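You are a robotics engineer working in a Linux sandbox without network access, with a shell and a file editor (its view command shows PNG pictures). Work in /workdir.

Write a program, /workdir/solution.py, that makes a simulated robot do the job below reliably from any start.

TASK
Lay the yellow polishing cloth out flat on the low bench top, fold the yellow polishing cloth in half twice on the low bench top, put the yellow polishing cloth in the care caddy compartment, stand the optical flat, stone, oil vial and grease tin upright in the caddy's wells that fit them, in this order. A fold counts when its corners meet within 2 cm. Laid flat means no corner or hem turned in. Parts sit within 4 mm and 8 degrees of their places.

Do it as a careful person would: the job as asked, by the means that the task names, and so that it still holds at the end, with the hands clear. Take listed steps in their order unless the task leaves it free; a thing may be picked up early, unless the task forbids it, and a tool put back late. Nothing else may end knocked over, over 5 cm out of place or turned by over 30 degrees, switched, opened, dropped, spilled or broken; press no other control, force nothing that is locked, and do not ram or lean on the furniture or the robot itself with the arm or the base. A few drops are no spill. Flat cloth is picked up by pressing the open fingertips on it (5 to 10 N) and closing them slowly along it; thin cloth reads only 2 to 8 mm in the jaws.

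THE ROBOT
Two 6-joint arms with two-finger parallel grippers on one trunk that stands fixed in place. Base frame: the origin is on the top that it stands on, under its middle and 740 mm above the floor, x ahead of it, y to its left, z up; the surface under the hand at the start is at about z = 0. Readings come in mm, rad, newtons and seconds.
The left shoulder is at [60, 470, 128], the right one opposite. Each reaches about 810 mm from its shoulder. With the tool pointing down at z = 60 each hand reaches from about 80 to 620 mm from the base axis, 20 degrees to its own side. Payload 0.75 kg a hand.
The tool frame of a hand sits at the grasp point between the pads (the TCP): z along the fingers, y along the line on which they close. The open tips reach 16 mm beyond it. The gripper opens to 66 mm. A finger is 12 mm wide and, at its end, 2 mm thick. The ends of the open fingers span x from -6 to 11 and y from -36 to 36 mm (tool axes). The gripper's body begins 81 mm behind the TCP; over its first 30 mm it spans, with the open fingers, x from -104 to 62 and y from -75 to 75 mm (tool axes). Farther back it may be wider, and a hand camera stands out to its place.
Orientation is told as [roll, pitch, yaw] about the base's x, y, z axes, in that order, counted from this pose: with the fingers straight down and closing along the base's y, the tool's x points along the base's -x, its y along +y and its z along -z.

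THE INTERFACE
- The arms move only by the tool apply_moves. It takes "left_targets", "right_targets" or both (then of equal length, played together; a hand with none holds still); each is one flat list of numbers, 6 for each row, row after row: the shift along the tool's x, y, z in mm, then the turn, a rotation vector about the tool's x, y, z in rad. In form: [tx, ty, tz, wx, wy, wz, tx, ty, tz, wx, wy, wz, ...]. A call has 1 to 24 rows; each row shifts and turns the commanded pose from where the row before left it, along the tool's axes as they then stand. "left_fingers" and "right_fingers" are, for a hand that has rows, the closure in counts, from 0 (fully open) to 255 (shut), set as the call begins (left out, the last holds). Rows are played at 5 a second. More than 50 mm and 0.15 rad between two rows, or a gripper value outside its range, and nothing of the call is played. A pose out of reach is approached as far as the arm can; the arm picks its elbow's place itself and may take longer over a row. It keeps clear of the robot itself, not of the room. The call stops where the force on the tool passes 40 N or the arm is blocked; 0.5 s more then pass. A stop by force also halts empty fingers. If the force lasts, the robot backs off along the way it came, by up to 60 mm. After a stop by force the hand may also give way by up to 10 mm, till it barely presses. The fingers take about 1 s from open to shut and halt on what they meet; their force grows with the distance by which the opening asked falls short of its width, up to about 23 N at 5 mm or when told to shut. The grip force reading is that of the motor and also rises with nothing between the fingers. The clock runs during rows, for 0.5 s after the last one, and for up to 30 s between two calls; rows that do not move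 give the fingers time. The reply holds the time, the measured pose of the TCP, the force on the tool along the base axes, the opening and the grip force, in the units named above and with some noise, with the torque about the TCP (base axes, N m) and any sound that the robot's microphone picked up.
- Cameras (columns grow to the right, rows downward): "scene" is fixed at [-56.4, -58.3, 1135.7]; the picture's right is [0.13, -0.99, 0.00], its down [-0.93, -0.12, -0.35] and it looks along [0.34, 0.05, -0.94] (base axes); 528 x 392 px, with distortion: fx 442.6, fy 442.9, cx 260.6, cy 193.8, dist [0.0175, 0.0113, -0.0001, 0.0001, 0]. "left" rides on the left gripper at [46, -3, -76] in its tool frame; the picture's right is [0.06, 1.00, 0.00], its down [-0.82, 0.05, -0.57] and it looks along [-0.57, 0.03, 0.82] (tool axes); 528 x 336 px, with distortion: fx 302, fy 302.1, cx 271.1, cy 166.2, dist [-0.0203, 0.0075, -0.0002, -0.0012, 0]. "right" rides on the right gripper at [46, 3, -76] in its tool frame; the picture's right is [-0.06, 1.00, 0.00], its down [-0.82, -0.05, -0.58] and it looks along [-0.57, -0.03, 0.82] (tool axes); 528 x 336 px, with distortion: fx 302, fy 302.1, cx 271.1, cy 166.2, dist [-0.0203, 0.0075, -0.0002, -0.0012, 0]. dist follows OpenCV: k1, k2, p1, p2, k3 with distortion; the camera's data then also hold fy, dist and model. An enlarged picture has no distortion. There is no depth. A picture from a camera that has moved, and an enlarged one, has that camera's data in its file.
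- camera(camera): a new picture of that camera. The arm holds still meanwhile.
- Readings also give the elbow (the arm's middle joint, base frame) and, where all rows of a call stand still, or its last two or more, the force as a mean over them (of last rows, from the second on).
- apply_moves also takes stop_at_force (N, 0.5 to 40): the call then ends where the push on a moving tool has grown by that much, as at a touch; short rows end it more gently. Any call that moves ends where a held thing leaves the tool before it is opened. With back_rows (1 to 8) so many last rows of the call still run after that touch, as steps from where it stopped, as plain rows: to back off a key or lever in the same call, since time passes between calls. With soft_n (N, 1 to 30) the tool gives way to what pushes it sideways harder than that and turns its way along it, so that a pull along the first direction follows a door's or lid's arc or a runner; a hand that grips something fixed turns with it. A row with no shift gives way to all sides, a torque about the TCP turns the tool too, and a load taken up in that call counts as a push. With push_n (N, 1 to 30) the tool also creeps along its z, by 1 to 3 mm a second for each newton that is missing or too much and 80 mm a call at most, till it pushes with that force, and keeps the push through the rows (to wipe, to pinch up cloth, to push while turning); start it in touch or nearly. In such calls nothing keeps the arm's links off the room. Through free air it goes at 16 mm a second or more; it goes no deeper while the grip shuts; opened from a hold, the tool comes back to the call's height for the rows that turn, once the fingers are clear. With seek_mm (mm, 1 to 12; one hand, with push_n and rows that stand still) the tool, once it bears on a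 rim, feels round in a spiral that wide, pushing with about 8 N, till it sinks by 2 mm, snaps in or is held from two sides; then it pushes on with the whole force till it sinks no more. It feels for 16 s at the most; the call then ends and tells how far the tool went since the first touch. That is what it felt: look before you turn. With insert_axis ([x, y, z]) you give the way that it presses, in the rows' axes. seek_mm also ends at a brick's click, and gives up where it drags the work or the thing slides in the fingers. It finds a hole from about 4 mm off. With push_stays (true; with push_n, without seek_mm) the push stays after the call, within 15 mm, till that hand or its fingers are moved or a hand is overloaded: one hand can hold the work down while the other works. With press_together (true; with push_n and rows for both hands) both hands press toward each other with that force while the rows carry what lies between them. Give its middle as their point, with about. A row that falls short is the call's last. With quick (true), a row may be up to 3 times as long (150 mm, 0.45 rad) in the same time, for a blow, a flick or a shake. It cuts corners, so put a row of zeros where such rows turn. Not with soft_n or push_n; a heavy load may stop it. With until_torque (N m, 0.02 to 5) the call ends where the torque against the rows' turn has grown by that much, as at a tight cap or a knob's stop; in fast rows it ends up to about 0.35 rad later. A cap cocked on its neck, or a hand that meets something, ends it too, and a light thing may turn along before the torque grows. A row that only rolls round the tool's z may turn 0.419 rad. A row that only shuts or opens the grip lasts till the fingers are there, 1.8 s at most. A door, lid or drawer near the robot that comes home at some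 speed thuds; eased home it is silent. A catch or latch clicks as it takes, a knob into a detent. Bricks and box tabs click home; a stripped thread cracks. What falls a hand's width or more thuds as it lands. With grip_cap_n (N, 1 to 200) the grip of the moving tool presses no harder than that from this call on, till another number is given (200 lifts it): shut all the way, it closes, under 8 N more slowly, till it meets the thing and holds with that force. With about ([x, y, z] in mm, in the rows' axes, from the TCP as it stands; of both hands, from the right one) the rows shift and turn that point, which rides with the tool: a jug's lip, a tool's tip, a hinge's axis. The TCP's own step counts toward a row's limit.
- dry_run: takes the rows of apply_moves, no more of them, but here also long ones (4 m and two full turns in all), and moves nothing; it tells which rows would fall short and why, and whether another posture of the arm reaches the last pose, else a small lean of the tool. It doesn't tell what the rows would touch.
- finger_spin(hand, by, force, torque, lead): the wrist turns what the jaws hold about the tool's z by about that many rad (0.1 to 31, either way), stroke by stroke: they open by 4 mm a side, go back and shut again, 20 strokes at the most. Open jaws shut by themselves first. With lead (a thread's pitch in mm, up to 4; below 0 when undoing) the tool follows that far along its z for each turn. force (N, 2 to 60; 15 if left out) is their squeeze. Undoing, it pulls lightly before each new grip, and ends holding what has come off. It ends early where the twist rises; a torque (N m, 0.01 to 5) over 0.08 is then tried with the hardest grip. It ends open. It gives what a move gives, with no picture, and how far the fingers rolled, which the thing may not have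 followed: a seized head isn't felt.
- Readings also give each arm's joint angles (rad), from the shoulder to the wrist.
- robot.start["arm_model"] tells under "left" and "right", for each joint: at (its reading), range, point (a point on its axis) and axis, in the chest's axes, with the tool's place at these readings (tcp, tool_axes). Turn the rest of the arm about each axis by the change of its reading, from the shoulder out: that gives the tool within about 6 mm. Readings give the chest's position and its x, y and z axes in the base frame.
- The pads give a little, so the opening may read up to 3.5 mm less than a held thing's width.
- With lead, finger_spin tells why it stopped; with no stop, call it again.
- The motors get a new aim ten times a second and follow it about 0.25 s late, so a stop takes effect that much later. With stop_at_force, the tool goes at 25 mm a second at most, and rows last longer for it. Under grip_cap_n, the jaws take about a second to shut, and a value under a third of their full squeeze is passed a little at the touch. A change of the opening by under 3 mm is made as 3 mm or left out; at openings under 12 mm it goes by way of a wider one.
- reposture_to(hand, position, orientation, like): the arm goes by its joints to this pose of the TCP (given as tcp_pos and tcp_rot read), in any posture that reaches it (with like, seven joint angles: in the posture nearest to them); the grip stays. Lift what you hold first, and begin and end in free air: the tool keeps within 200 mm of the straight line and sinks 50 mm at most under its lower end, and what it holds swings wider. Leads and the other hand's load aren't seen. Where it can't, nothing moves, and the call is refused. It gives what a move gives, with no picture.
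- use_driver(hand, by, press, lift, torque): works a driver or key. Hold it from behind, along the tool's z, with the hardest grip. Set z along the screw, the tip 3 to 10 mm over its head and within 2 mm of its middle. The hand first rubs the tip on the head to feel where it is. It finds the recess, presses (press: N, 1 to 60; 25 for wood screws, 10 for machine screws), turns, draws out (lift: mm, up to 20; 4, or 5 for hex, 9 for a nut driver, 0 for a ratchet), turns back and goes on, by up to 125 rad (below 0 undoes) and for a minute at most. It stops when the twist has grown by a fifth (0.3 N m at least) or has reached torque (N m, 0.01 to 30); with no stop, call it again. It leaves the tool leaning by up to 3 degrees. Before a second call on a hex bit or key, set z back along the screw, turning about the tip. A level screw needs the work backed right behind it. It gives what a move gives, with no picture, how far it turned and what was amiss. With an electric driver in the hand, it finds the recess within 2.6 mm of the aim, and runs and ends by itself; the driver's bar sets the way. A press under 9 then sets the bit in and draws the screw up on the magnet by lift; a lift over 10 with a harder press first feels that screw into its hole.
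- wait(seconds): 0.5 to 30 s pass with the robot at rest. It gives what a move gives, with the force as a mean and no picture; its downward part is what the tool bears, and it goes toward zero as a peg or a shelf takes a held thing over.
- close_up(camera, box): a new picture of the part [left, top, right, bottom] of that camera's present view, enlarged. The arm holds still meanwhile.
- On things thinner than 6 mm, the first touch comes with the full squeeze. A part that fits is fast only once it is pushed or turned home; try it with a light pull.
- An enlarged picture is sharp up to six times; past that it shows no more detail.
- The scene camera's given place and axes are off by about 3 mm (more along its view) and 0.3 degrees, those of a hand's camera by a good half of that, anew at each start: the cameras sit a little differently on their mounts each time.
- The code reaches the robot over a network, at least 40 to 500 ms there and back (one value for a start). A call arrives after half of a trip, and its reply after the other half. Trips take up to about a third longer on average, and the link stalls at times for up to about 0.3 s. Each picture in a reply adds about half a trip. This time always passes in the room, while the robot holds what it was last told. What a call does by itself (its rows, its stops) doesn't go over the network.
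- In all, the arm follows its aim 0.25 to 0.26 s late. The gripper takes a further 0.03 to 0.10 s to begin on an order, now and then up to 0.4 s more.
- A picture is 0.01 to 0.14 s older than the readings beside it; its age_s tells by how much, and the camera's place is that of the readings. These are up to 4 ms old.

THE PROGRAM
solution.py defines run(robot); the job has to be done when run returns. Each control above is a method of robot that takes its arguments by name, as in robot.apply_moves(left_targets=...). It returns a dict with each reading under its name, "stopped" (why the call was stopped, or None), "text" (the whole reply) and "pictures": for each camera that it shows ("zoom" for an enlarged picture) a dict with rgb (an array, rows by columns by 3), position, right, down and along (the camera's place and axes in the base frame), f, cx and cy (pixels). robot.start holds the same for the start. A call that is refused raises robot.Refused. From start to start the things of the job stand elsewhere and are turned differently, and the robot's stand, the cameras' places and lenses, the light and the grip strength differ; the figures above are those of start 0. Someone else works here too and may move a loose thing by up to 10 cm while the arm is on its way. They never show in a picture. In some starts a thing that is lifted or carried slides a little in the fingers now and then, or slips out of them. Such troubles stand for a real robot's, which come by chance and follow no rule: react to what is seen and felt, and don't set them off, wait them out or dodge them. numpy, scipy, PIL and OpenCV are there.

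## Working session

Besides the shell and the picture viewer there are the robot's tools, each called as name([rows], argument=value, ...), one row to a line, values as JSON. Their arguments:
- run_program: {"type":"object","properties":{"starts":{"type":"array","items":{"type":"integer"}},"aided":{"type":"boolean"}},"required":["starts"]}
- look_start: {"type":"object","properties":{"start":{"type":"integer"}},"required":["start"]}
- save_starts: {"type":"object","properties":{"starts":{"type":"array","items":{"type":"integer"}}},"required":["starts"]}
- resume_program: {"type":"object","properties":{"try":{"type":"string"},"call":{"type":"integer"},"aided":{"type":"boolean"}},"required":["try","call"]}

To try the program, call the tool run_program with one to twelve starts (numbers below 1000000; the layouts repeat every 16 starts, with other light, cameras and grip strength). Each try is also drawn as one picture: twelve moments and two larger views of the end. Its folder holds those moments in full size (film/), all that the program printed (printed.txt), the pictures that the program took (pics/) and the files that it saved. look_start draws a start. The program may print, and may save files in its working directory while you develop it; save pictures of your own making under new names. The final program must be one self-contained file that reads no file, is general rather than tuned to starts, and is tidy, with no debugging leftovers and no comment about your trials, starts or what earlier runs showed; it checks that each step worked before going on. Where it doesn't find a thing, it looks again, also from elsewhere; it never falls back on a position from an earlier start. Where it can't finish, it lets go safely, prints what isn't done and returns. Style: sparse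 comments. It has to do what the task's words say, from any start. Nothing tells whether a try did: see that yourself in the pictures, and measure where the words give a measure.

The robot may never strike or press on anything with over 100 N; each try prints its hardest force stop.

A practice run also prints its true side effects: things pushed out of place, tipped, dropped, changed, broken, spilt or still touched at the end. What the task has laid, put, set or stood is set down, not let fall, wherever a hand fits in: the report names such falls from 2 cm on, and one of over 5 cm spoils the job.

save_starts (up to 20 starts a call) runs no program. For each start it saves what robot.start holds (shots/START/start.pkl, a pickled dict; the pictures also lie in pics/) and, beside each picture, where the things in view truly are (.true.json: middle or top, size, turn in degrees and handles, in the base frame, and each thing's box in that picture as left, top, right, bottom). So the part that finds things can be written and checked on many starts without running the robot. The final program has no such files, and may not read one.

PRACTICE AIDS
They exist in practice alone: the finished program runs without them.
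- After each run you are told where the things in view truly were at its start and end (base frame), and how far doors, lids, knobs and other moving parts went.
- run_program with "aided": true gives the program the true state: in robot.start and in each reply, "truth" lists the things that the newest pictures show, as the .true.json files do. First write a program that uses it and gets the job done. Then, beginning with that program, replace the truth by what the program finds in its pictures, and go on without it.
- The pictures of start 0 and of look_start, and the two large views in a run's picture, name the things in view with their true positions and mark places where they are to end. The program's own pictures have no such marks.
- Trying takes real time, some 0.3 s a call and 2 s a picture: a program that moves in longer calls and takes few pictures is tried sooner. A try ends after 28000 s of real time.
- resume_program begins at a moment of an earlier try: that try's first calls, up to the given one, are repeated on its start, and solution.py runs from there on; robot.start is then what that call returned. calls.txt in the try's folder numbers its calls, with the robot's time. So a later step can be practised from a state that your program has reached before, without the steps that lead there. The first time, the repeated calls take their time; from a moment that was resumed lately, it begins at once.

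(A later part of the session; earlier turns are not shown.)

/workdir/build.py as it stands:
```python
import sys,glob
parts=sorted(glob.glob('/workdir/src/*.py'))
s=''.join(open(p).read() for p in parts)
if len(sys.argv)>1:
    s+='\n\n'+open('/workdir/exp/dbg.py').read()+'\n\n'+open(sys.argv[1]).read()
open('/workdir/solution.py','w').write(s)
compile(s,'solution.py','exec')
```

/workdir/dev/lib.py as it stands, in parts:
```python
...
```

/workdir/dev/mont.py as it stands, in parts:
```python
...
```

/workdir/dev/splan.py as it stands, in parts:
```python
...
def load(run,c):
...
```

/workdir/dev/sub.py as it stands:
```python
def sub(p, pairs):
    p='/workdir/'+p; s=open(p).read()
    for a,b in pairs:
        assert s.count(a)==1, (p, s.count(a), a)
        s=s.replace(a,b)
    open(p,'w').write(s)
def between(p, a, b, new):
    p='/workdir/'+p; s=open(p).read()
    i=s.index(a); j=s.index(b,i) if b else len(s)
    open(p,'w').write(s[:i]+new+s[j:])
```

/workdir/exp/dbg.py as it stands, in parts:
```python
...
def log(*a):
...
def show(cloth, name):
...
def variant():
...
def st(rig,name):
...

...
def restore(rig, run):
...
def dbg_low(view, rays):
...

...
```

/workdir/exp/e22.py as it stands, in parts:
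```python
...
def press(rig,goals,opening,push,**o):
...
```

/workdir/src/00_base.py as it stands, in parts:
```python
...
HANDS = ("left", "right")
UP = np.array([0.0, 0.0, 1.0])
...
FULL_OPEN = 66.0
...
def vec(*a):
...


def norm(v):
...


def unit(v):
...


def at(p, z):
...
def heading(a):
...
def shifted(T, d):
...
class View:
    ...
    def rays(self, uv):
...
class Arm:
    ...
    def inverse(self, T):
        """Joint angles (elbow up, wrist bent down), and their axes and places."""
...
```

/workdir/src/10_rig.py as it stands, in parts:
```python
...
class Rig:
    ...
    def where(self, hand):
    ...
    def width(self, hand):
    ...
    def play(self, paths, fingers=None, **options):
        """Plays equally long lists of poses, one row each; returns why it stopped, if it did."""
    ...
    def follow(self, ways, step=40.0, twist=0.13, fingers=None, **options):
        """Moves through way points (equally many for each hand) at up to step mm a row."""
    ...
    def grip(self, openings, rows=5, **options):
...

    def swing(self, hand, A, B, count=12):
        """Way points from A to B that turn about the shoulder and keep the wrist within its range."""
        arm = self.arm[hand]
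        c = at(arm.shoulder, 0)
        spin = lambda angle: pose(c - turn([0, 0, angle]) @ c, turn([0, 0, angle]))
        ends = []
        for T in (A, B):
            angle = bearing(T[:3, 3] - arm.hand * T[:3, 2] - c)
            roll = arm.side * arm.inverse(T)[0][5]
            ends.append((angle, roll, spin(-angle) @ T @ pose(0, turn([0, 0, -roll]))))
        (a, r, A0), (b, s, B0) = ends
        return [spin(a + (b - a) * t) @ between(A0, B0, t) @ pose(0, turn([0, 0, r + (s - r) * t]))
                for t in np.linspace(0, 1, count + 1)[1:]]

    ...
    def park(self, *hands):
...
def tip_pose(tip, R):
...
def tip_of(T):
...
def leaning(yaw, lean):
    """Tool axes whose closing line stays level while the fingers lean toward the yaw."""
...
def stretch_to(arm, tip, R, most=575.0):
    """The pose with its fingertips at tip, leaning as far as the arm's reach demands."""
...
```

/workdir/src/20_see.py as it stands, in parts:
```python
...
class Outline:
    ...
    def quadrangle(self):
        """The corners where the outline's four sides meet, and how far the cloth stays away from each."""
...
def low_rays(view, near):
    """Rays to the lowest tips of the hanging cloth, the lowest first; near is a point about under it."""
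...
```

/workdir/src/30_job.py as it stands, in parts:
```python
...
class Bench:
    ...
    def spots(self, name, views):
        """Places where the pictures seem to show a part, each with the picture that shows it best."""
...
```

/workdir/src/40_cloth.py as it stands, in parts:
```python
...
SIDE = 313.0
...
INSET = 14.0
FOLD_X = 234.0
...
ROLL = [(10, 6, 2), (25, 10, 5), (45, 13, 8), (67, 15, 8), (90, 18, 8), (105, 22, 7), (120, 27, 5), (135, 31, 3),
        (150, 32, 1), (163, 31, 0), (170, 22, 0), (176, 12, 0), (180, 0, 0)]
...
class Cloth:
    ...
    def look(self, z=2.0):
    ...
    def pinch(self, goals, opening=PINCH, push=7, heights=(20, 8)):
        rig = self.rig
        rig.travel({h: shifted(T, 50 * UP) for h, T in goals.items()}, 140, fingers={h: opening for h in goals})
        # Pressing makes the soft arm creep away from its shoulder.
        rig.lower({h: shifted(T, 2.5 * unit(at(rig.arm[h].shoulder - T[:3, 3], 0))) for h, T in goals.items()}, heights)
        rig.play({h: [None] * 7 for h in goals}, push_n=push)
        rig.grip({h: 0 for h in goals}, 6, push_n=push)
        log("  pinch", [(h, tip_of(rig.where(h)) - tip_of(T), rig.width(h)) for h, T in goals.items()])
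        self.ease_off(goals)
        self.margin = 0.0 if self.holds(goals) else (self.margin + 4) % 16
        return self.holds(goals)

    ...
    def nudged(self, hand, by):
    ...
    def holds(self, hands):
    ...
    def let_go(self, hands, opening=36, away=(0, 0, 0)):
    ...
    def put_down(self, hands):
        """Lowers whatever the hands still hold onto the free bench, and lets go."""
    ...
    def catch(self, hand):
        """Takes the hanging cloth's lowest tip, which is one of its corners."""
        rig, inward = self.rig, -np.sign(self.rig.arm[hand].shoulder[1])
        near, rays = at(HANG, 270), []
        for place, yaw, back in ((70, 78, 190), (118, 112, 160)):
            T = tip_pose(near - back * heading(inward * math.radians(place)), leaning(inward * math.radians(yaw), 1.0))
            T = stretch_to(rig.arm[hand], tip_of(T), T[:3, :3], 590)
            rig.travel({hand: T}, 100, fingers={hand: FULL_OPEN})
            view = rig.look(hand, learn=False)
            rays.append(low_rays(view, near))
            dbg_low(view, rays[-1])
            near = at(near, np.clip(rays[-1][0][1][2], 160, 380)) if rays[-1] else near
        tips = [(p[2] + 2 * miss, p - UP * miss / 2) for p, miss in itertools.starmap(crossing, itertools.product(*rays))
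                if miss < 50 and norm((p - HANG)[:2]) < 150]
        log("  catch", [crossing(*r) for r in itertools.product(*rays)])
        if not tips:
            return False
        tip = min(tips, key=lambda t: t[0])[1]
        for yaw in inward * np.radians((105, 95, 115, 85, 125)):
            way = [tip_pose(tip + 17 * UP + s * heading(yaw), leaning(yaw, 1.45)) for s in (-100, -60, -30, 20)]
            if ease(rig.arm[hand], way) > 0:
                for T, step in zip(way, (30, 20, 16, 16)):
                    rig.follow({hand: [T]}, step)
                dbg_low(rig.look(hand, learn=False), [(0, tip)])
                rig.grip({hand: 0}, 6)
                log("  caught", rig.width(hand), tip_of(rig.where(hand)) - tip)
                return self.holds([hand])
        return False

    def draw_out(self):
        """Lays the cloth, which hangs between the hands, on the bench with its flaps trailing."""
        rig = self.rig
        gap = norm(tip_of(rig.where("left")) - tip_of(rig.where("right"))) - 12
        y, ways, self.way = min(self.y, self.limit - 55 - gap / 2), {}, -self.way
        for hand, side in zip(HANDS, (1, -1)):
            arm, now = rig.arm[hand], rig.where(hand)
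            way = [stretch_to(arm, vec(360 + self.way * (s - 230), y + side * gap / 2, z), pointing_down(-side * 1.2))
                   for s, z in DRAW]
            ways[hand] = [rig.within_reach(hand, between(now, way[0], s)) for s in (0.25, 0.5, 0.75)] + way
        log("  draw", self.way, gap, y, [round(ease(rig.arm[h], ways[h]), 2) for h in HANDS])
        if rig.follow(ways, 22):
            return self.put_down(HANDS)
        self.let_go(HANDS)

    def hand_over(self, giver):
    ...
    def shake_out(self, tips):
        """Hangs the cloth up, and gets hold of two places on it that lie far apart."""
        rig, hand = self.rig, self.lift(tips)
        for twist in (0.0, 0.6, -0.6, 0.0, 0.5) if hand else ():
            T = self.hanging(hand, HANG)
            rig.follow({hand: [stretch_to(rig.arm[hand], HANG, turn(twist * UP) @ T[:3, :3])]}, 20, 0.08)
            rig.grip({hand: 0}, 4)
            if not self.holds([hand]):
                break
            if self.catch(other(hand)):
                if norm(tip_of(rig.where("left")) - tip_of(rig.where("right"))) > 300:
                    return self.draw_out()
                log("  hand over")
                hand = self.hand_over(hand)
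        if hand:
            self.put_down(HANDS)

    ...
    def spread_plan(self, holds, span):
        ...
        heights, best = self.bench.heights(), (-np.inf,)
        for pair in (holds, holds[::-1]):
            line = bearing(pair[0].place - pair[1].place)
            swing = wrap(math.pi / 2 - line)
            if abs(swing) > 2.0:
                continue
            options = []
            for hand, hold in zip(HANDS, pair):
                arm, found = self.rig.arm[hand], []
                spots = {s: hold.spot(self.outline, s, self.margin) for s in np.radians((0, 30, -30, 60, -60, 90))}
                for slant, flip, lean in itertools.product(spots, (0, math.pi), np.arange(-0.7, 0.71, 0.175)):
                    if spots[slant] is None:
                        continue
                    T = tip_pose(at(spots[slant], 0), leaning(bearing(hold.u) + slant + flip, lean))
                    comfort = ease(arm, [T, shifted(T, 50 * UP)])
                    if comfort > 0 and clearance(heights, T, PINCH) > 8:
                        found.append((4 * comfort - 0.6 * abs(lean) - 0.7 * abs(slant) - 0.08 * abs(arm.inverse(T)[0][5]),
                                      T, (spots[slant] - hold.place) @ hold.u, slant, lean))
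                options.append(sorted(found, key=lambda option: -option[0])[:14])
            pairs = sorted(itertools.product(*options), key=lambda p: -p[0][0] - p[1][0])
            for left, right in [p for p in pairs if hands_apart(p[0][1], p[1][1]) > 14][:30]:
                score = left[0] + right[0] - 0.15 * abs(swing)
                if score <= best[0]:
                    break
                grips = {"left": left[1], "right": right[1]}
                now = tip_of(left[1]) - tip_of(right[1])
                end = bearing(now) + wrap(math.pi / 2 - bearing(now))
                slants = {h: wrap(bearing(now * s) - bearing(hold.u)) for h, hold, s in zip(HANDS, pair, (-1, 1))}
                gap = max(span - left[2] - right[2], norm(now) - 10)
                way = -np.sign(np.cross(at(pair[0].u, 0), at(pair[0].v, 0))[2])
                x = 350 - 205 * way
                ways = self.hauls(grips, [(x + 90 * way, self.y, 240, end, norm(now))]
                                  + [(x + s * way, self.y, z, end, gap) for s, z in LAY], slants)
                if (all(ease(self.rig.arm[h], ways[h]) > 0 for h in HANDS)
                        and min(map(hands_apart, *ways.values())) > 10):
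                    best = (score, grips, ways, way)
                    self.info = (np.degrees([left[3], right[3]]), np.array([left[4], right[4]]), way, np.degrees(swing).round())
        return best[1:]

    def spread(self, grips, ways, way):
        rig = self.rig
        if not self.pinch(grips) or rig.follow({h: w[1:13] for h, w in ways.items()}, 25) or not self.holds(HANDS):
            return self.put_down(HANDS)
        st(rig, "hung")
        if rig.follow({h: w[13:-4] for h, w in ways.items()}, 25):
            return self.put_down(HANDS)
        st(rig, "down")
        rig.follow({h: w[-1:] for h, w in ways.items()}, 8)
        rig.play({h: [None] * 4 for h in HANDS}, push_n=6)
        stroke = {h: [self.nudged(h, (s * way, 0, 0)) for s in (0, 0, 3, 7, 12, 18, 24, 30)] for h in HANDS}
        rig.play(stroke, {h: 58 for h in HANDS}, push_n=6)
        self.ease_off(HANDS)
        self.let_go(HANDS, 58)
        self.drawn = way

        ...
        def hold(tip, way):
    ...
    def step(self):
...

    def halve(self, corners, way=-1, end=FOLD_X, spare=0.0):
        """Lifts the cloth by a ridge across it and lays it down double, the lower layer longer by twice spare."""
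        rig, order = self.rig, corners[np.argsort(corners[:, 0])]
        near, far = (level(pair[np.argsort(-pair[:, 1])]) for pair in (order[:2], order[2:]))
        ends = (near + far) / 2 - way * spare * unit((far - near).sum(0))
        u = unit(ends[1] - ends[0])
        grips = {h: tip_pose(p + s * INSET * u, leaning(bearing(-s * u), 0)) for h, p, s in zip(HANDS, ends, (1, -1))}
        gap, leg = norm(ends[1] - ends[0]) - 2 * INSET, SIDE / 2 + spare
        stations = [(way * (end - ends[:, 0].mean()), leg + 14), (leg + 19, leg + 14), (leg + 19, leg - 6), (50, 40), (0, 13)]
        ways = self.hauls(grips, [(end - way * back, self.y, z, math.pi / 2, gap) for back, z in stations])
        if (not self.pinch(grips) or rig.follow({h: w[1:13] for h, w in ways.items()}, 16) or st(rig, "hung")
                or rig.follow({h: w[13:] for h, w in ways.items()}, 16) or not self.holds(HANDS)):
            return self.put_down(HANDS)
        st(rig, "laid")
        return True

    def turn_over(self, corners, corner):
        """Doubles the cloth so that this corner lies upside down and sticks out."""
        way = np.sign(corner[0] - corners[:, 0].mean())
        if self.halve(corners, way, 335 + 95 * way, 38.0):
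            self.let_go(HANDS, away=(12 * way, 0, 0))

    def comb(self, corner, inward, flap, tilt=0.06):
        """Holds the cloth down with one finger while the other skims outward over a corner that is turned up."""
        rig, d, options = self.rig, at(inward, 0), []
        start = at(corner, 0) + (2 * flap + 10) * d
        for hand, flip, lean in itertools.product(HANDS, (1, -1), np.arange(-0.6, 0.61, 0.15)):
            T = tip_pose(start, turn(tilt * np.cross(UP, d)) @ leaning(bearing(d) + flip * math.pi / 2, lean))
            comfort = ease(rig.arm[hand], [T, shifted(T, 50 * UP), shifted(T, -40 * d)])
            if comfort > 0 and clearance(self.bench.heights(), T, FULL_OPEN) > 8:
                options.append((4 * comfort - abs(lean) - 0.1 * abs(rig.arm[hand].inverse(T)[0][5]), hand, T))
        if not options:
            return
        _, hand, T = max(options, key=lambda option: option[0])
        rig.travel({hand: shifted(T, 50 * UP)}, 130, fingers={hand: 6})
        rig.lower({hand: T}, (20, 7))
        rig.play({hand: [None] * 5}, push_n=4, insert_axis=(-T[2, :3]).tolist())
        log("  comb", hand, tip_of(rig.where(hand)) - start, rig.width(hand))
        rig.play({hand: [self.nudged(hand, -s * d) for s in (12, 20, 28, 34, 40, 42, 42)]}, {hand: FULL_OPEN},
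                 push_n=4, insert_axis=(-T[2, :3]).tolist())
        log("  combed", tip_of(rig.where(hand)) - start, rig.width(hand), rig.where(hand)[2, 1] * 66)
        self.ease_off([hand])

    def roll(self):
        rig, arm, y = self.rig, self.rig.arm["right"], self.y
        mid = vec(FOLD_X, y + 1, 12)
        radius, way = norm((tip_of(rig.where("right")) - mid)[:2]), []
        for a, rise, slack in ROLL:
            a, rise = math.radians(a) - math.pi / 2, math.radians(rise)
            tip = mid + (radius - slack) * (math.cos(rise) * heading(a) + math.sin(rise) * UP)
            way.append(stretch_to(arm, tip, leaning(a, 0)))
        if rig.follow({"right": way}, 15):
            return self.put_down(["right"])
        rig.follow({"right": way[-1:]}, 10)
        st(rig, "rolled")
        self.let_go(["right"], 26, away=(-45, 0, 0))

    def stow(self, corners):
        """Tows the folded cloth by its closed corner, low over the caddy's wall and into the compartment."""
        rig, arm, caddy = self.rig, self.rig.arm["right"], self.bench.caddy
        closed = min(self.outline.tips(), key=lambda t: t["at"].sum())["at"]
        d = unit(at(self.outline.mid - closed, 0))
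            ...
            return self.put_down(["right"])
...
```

```bash
cd /workdir/dev; cat > ed.py <<'E'
from sub import *
sub('src/10_rig.py', [('''    def swing(self, hand, A, B, count=12):''', '''    def press(self, paths, force, fingers=None):
        """Plays rows while the fingertips bear straight down on the bench; leaning hands take turns."""
        if all(self.where(h)[2, 2] < -0.99 for h in paths):
            return self.play(paths, fingers, push_n=force)
        for h, path in paths.items():
            self.play({h: path}, fingers and {h: fingers[h]}, push_n=force, insert_axis=(-self.where(h)[2, :3]).tolist())

    def swing(self, hand, A, B, count=12):''')])
sub('src/40_cloth.py', [
('''        rig.play({h: [None] * 7 for h in goals}, push_n=push)
        rig.grip({h: 0 for h in goals}, 6, push_n=push)
''', '''        rig.press({h: [None] * 7 for h in goals}, push)
        rig.press({h: [None] * 6 for h in goals}, push, {h: 0 for h in goals})
'''),
('''            view = rig.look(hand, learn=False)
            rays.append(low_rays(view, near))
            dbg_low(view, rays[-1])
            near = at(near, np.clip(rays[-1][0][1][2], 160, 380)) if rays[-1] else near
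''', '''            view = rig.look(hand, learn=False)
            seen = low_rays(view, near)
            dbg_low(view, seen)
            rays += [seen] if seen else []
            near = at(near, np.clip(seen[0][1][2], 160, 380) if seen else 380)
            if len(rays) == 2:
                break
        else:
            return False
'''),
('''((70, 78, 190), (118, 112, 160)):''', '''((70, 78, 190), (118, 112, 160), (70, 78, 190)):'''),
('''tip_of(rig.where("right"))) - 12
''', '''tip_of(rig.where("right"))) + 30
'''),
('''        for twist in (0.0, 0.6, -0.6, 0.0, 0.5) if hand else ():
''', '''        needed = 315
        for twist in (0.0, 0.6, -0.6, 0.0, 0.5) if hand else ():
'''),
('''tip_of(rig.where("right"))) > 300:
                    return self.draw_out()
                log("  hand over")
                hand = self.hand_over(hand)
''', '''tip_of(rig.where("right"))) > needed:
                    return self.draw_out()
                log("  hand over")
                hand, needed = self.hand_over(hand), needed - 45
'''),
('''                        found.append((4 * comfort - 0.6 * abs(lean) - 0.7 * abs(slant) - 0.08 * abs(arm.inverse(T)[0][5]),
                                      T, (spots[slant] - hold.place) @ hold.u, slant, lean))
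                options.append(sorted(found, key=lambda option: -option[0])[:14])
''', '''                        found[flip].append((4 * comfort - 0.6 * abs(lean) - 0.7 * abs(slant) - 0.08 * abs(arm.inverse(T)[0][5]),
                                            T, (spots[slant] - hold.place) @ hold.u, slant, lean))
                options.append([o for some in found.values() for o in sorted(some, key=lambda option: -option[0])[:7]])
'''),
('''                arm, found = self.rig.arm[hand], []
''', '''                arm, found = self.rig.arm[hand], {0: [], math.pi: []}
'''),
('''itertools.product(spots, (0, math.pi), np.arange(-0.7, 0.71, 0.175))''', '''itertools.product(spots, found, np.arange(-0.7, 0.71, 0.175))'''),
('''> 14][:30]:''', '''> 14][:60]:'''),
('''[(x + 90 * way, self.y, 240, end, norm(now))]''', '''[(x + 90 * way, self.y, 240, end, max(norm(now), min(gap, norm(now) + 50)))]'''),
('''        if not self.pinch(grips) or rig.follow({h: w[1:13] for h, w in ways.items()}, 25) or not self.holds(HANDS):
            return self.put_down(HANDS)
        st(rig, "hung")
        if rig.follow({h: w[13:-4] for h, w in ways.items()}, 25):
            return self.put_down(HANDS)
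''', '''        if not self.pinch(grips):
            return self.put_down(HANDS)
        for first, last in ((1, 9), (9, 13), (13, -4)):
            stopped = rig.follow({h: w[first:last] for h, w in ways.items()}, 25)
            ways = self.slackened(ways, last - 1)
            if stopped and last < 0 or not self.holds(HANDS):
                return self.put_down(HANDS)
'''),
('''    def spread(self, grips, ways, way):''', '''    def slackened(self, ways, reached):
        """The hands' ways, drawn together if the taut cloth has held them back."""
        gaps = [tip_of(A) - tip_of(B) for A, B in zip(*ways.values())]
        gap = norm(tip_of(self.rig.where("left")) - tip_of(self.rig.where("right")))
        log("   gap", round(norm(gaps[reached])), round(gap))
        if norm(gaps[reached]) < gap + 18:
            return ways
        return {h: [shifted(T, side * unit(d) * min(0.0, gap - norm(d))) for T, d in zip(ways[h], gaps)]
                for h, side in zip(HANDS, (0.5, -0.5))}

    def spread(self, grips, ways, way):'''),
('''        rig.play({hand: [None] * 5}, push_n=4, insert_axis=(-T[2, :3]).tolist())
        log("  comb", hand, tip_of(rig.where(hand)) - start, rig.width(hand))
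        rig.play({hand: [self.nudged(hand, -s * d) for s in (12, 20, 28, 34, 40, 42, 42)]}, {hand: FULL_OPEN},
                 push_n=4, insert_axis=(-T[2, :3]).tolist())
        log("  combed", tip_of(rig.where(hand)) - start, rig.width(hand), rig.where(hand)[2, 1] * 66)
''', '''        rig.press({hand: [None] * 5}, 4)
        rig.press({hand: [self.nudged(hand, -s * d) for s in (12, 20, 26, 31, 35, 35)]}, 4, {hand: FULL_OPEN})
'''),
('''    def halve(self, corners, way=-1, end=FOLD_X, spare=0.0):''', '''    def halve(self, corners, way, end, spare):'''),
('''ends = (near + far) / 2 - way * spare * unit((far - near).sum(0))''', '''ends = (near + far) / 2 - way * np.outer(spare, unit((far - near).sum(0)))'''),
('''SIDE / 2 + spare
''', '''SIDE / 2 + max(0.0, *spare)
'''),
('''335 + 95 * way, 38.0)''', '''335 + 95 * way, (38.0, 38.0))'''),
])
between('src/40_cloth.py', "    def roll(self):", "    def stow(self, corners):", '''    def arc(self, shift=1.0):
        """Poses that swing the strip's right end about its middle and onto its left end."""
        mid, way = vec(FOLD_X, self.y + shift, 12), []
        for a, rise, slack in ROLL:
            a, rise = math.radians(a) - math.pi / 2, math.radians(rise)
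            tip = mid + (SIDE / 2 - INSET + shift - slack) * (math.cos(rise) * heading(a) + math.sin(rise) * UP)
            way.append(stretch_to(self.rig.arm["right"], tip, leaning(a, 0)))
        return way

    def roll(self, way):
        rig = self.rig
        if rig.follow({"right": way}, 15):
            return self.put_down(["right"])
        rig.follow({"right": way[-1:]}, 10)
        st(rig, "rolled")
        self.let_go(["right"], 26, away=(-45, 0, 0))

    def unroll(self, way):
        if self.pinch({"right": tip_pose(at(tip_of(way[-1]), 0) + (10, 0, 0), way[-1][:3, :3])}):
            self.rig.follow({"right": way[-2::-1]}, 18)
        self.put_down(["right"])

''')
E
python3 ed.py; cd ..; python3 dev/splan.py 063_start11/c01 063_start11/c03 063_start5/c02 | cut -c1-100
cat > exp/e50.py <<'E'
def setup(robot, RUN):
    rig = Rig(robot); restore(rig, RUN); bench = Bench(rig)
    bench.home, bench.caddy, bench.board, bench.parts, y = pickle.load(open('/workdir/runs/%s/bench.pkl' % RUN, 'rb'))
    return rig, bench, Cloth(bench)

def main(robot):
    V = variant(); rig, bench, cloth = setup(robot, V['run'])
    sh = cloth.look(); Q, gaps = sh.quadrangle(); log(Q, gaps); show(cloth, 'c0')
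    cloth.halve(Q, -1, FOLD_X, V['spare'])
    cloth.let_go(["left"], away=(-12, 0, 0)); rig.park("left"); st(rig, 'left')
    way = cloth.arc()
    rig.follow({'right': way}, 15); st(rig, 'roll1')
    rig.follow({'right': way[-2::-1] + [tip_pose(vec(FOLD_X, cloth.y - 142, 12), leaning(-math.pi / 2, 0))]}, 15); st(rig, 'back')
    cloth.roll(way)
    cloth.look(4); show(cloth, 'c1')
    cloth.unroll(way)
    cloth.look(); show(cloth, 'c2')
    cloth.step()
    sh = cloth.look(); Q, gaps = sh.quadrangle(); log(Q, gaps); show(cloth, 'c3')
E
echo "{'run': '063_start5', 'spare': (0, -8)}" > exp/var.txt; python3 build.py exp/e50.py
```

```text
063_start11/c01 -45 [([184.0, -239.0], 0.52, [30, 30], 29), ([208.0, -230.0], 0.13, [30, 30], 11), (
   5.5 [ 184. -239.] [405. -85.] 313 True 0.1 [[True, True, True, True, True, True], [True, True, Tr
   4.7 [405. -85.] [ 189. -232.] 261 False 0.8 [[True, True, True, True, True, True], [True, True, T
063_start11/c03 -45 [([190.0, -231.0], 0.53, [30, 30], 10), ([421.0, -66.0], 0.95, [216, 237], 10), 
   5.6 [ 190. -231.] [421. -66.] 313 True 0.1 [[True, True, True, True, True, True], [True, True, Tr
   4.2 [421. -66.] [ 244. -205.] 225 False 0.9 [[True, True, True, True, True, True], [True, True, T
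   4.1 [421. -66.] [274.  76.] 205 True 0.2 [[True, True, True, True, True, True], [True, True, True
063_start5/c02 -45 [([342.0, -42.0], 0.91, [204, 210], 5), ([521.0, -243.0], 0.24, [30, 30], 7), ([5
   4.1 [342. -42.] [ 486. -172.] 194 False 2.2 [[True, True, True, True, True, True], [True, True, T
   4.0 [342. -42.] [487.  92.] 197 True 0.5 [[True, True, True, True, True, True], [True, True, True
```

resume_program(try="063_start5", call=265, aided=true)

```text
start 5: the program ran to its end; ended at 730 s after 79 calls; force stops 0; side effects: none; picture: runs/068_start5/film.png
truly, at the start (base frame, mm): yellow polishing cloth middle [487.0, 410.0, 19.0], its own corners [[534.0, 423.0, 1.0], [481.0, 524.0, 1.0], [548.0, 390.0, 8.0], [447.0, 286.0, 1.0]], 21% lying open; low bench top top [230.0, -200.0, 0.0], turned 90.0 degrees; care caddy compartment top [359.0, -232.0, 5.0], turned -152.0 degrees; wooden care caddy middle [375.0, -263.0, 11.0], turned -152.0 degrees; round optical flat middle [297.0, 409.0, 25.0], turned 175.0 degrees; red deburring stone middle [246.0, 251.0, 9.0], turned 9.0 degrees; small oil vial middle [178.0, 307.0, 54.0], turned 43.0 degrees; small grease tin middle [205.0, 390.0, 36.0], turned 99.0 degrees; grey care kit board middle [218.0, 356.0, 9.0], turned 70.0 degrees
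truly, at the end (base frame, mm): yellow polishing cloth middle [420.0, -30.0, 13.0], its own corners [[498.0, 109.0, 1.0], [365.0, -92.0, 13.0], [352.0, -165.0, 1.0], [493.0, 67.0, 1.0]], 33% lying open; low bench top top [230.0, -200.0, 0.0], turned 90.0 degrees; care caddy compartment top [357.0, -433.0, 5.0], turned -152.0 degrees; wooden care caddy middle [374.0, -464.0, 11.0], turned -152.0 degrees; round optical flat middle [297.0, 409.0, 25.0], turned 175.0 degrees; red deburring stone middle [246.0, 251.0, 9.0], turned 9.0 degrees; small oil vial middle [178.0, 307.0, 54.0], turned 43.0 degrees; small grease tin middle [205.0, 390.0, 36.0], turned 99.0 degrees; grey care kit board middle [218.0, 356.0, 9.0], turned 70.0 degrees
```

```bash
cd /workdir; cat runs/068_start5/log.txt | cut -c1-220; python3 dev/mont.py 4 0.9 runs/068_start5/c[0-9].png
```

```text
[[ 172.8 -208. ]
 [ 486.1 -206. ]
 [ 484.7  102.6]
 [ 173.6  109. ]] [ 4.4 16.2  2.2  9.9]
c0 [[480, 104, 7], [465, -187, 1], [170, -203, 1], [178, 108, 1]] sides [291.4 295.4 311.1 302.1] 0.98 top 11.0
c0 area 96780 t 541.7 call 3
  pinch [('left', array([-1.1,  0.2, -0.4]), 2.7), ('right', array([-1. , -1.8, -0. ]), 2.4)]
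   hung [[423, 114, 48], [400, -173, 55], [407, -209, 64], [401, 104, 46]] [2.7, 2.4] [[411, 101, 183], [410, -189, 178]]
   laid [[368, 117, 9], [360, -179, 1], [352, -211, 2], [367, 104, 1]] [2.7, 2.4] [[236, 97, 9], [238, -188, 11]]
   left [[369, 115, 10], [359, -179, 1], [351, -211, 2], [368, 102, 1]] [35.9, 2.4] [[201, 718, 231], [237, -189, 11]]
   roll1 [[362, 123, 5], [344, 105, 9], [348, 129, 9], [365, 107, 1]] [35.9, 2.4] [[201, 718, 233], [236, 99, 20]]
   back [[362, 119, 9], [356, -177, 1], [349, -211, 2], [365, 104, 1]] [35.9, 2.4] [[201, 718, 234], [235, -184, 6]]
   rolled [[339, 135, 3], [334, 103, 9], [339, 133, 4], [345, 119, 1]] [35.9, 2.4] [[201, 718, 235], [235, 100, 12]]
c1 [[339, 135, 4], [334, 102, 8], [332, 136, 9], [345, 119, 1]] sides [33.6 34.1 22.8 17.3] 0.26 top 21.0
c1 area 24595 t 629.5 call 37
  pinch [('right', array([5.4, 1.9, 3.5]), 2.4)]
c2 [[339, 108, 6], [370, -32, 1], [325, -193, 1], [343, 92, 1]] sides [143.5 167.2 285.6  17.2] 0.44 top 42.0
c2 area 41431 t 673.2 call 55
 pair 6.1 [ 326.5 -194.1] [342.2 105.4] 313 True
  plan (array([0., 0.]), array([0., 0.]), np.float64(1.0), np.float64(3.0)) 0.0
  pinch [('left', array([-1.5, -1. ,  0.5]), 3.2), ('right', array([-2.2,  0.4,  0.5]), 4.3)]
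   gap 285 288
   gap 285 283
   gap 285 279
   down [[463, 110, 31], [366, -93, 13], [358, -169, 1], [469, 92, 17]] [3.2, 1.6] [[464, 94, 29], [463, -185, 25]]
[[ 358.9   98.1]
 [ 369.2 -177.3]
 [ 473.5 -191.3]
 [ 493.5  109.4]] [0.5 4.7 7.  4.5]
c3 [[498, 109, 1], [365, -92, 13], [352, -165, 1], [493, 67, 1]] sides [241.3  75.1 271.5  42.3] 0.33 top 49.0
c3 area 31496 t 729.5 call 79
```

View /workdir/dev/m.png

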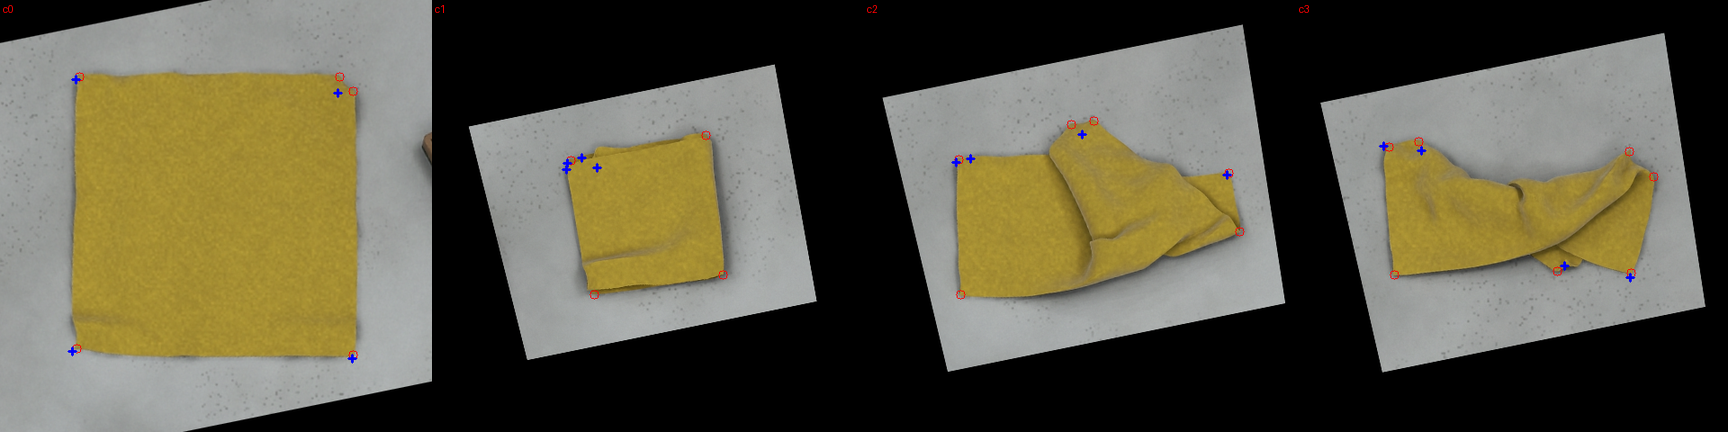

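```bash
cd /workdir; wc -l src/*.py
```

```text
   285 src/00_base.py
   307 src/10_rig.py
   280 src/20_see.py
   220 src/25_parts.py
   226 src/30_job.py
   443 src/40_cloth.py
   314 src/50_parts.py
  2075 total
```

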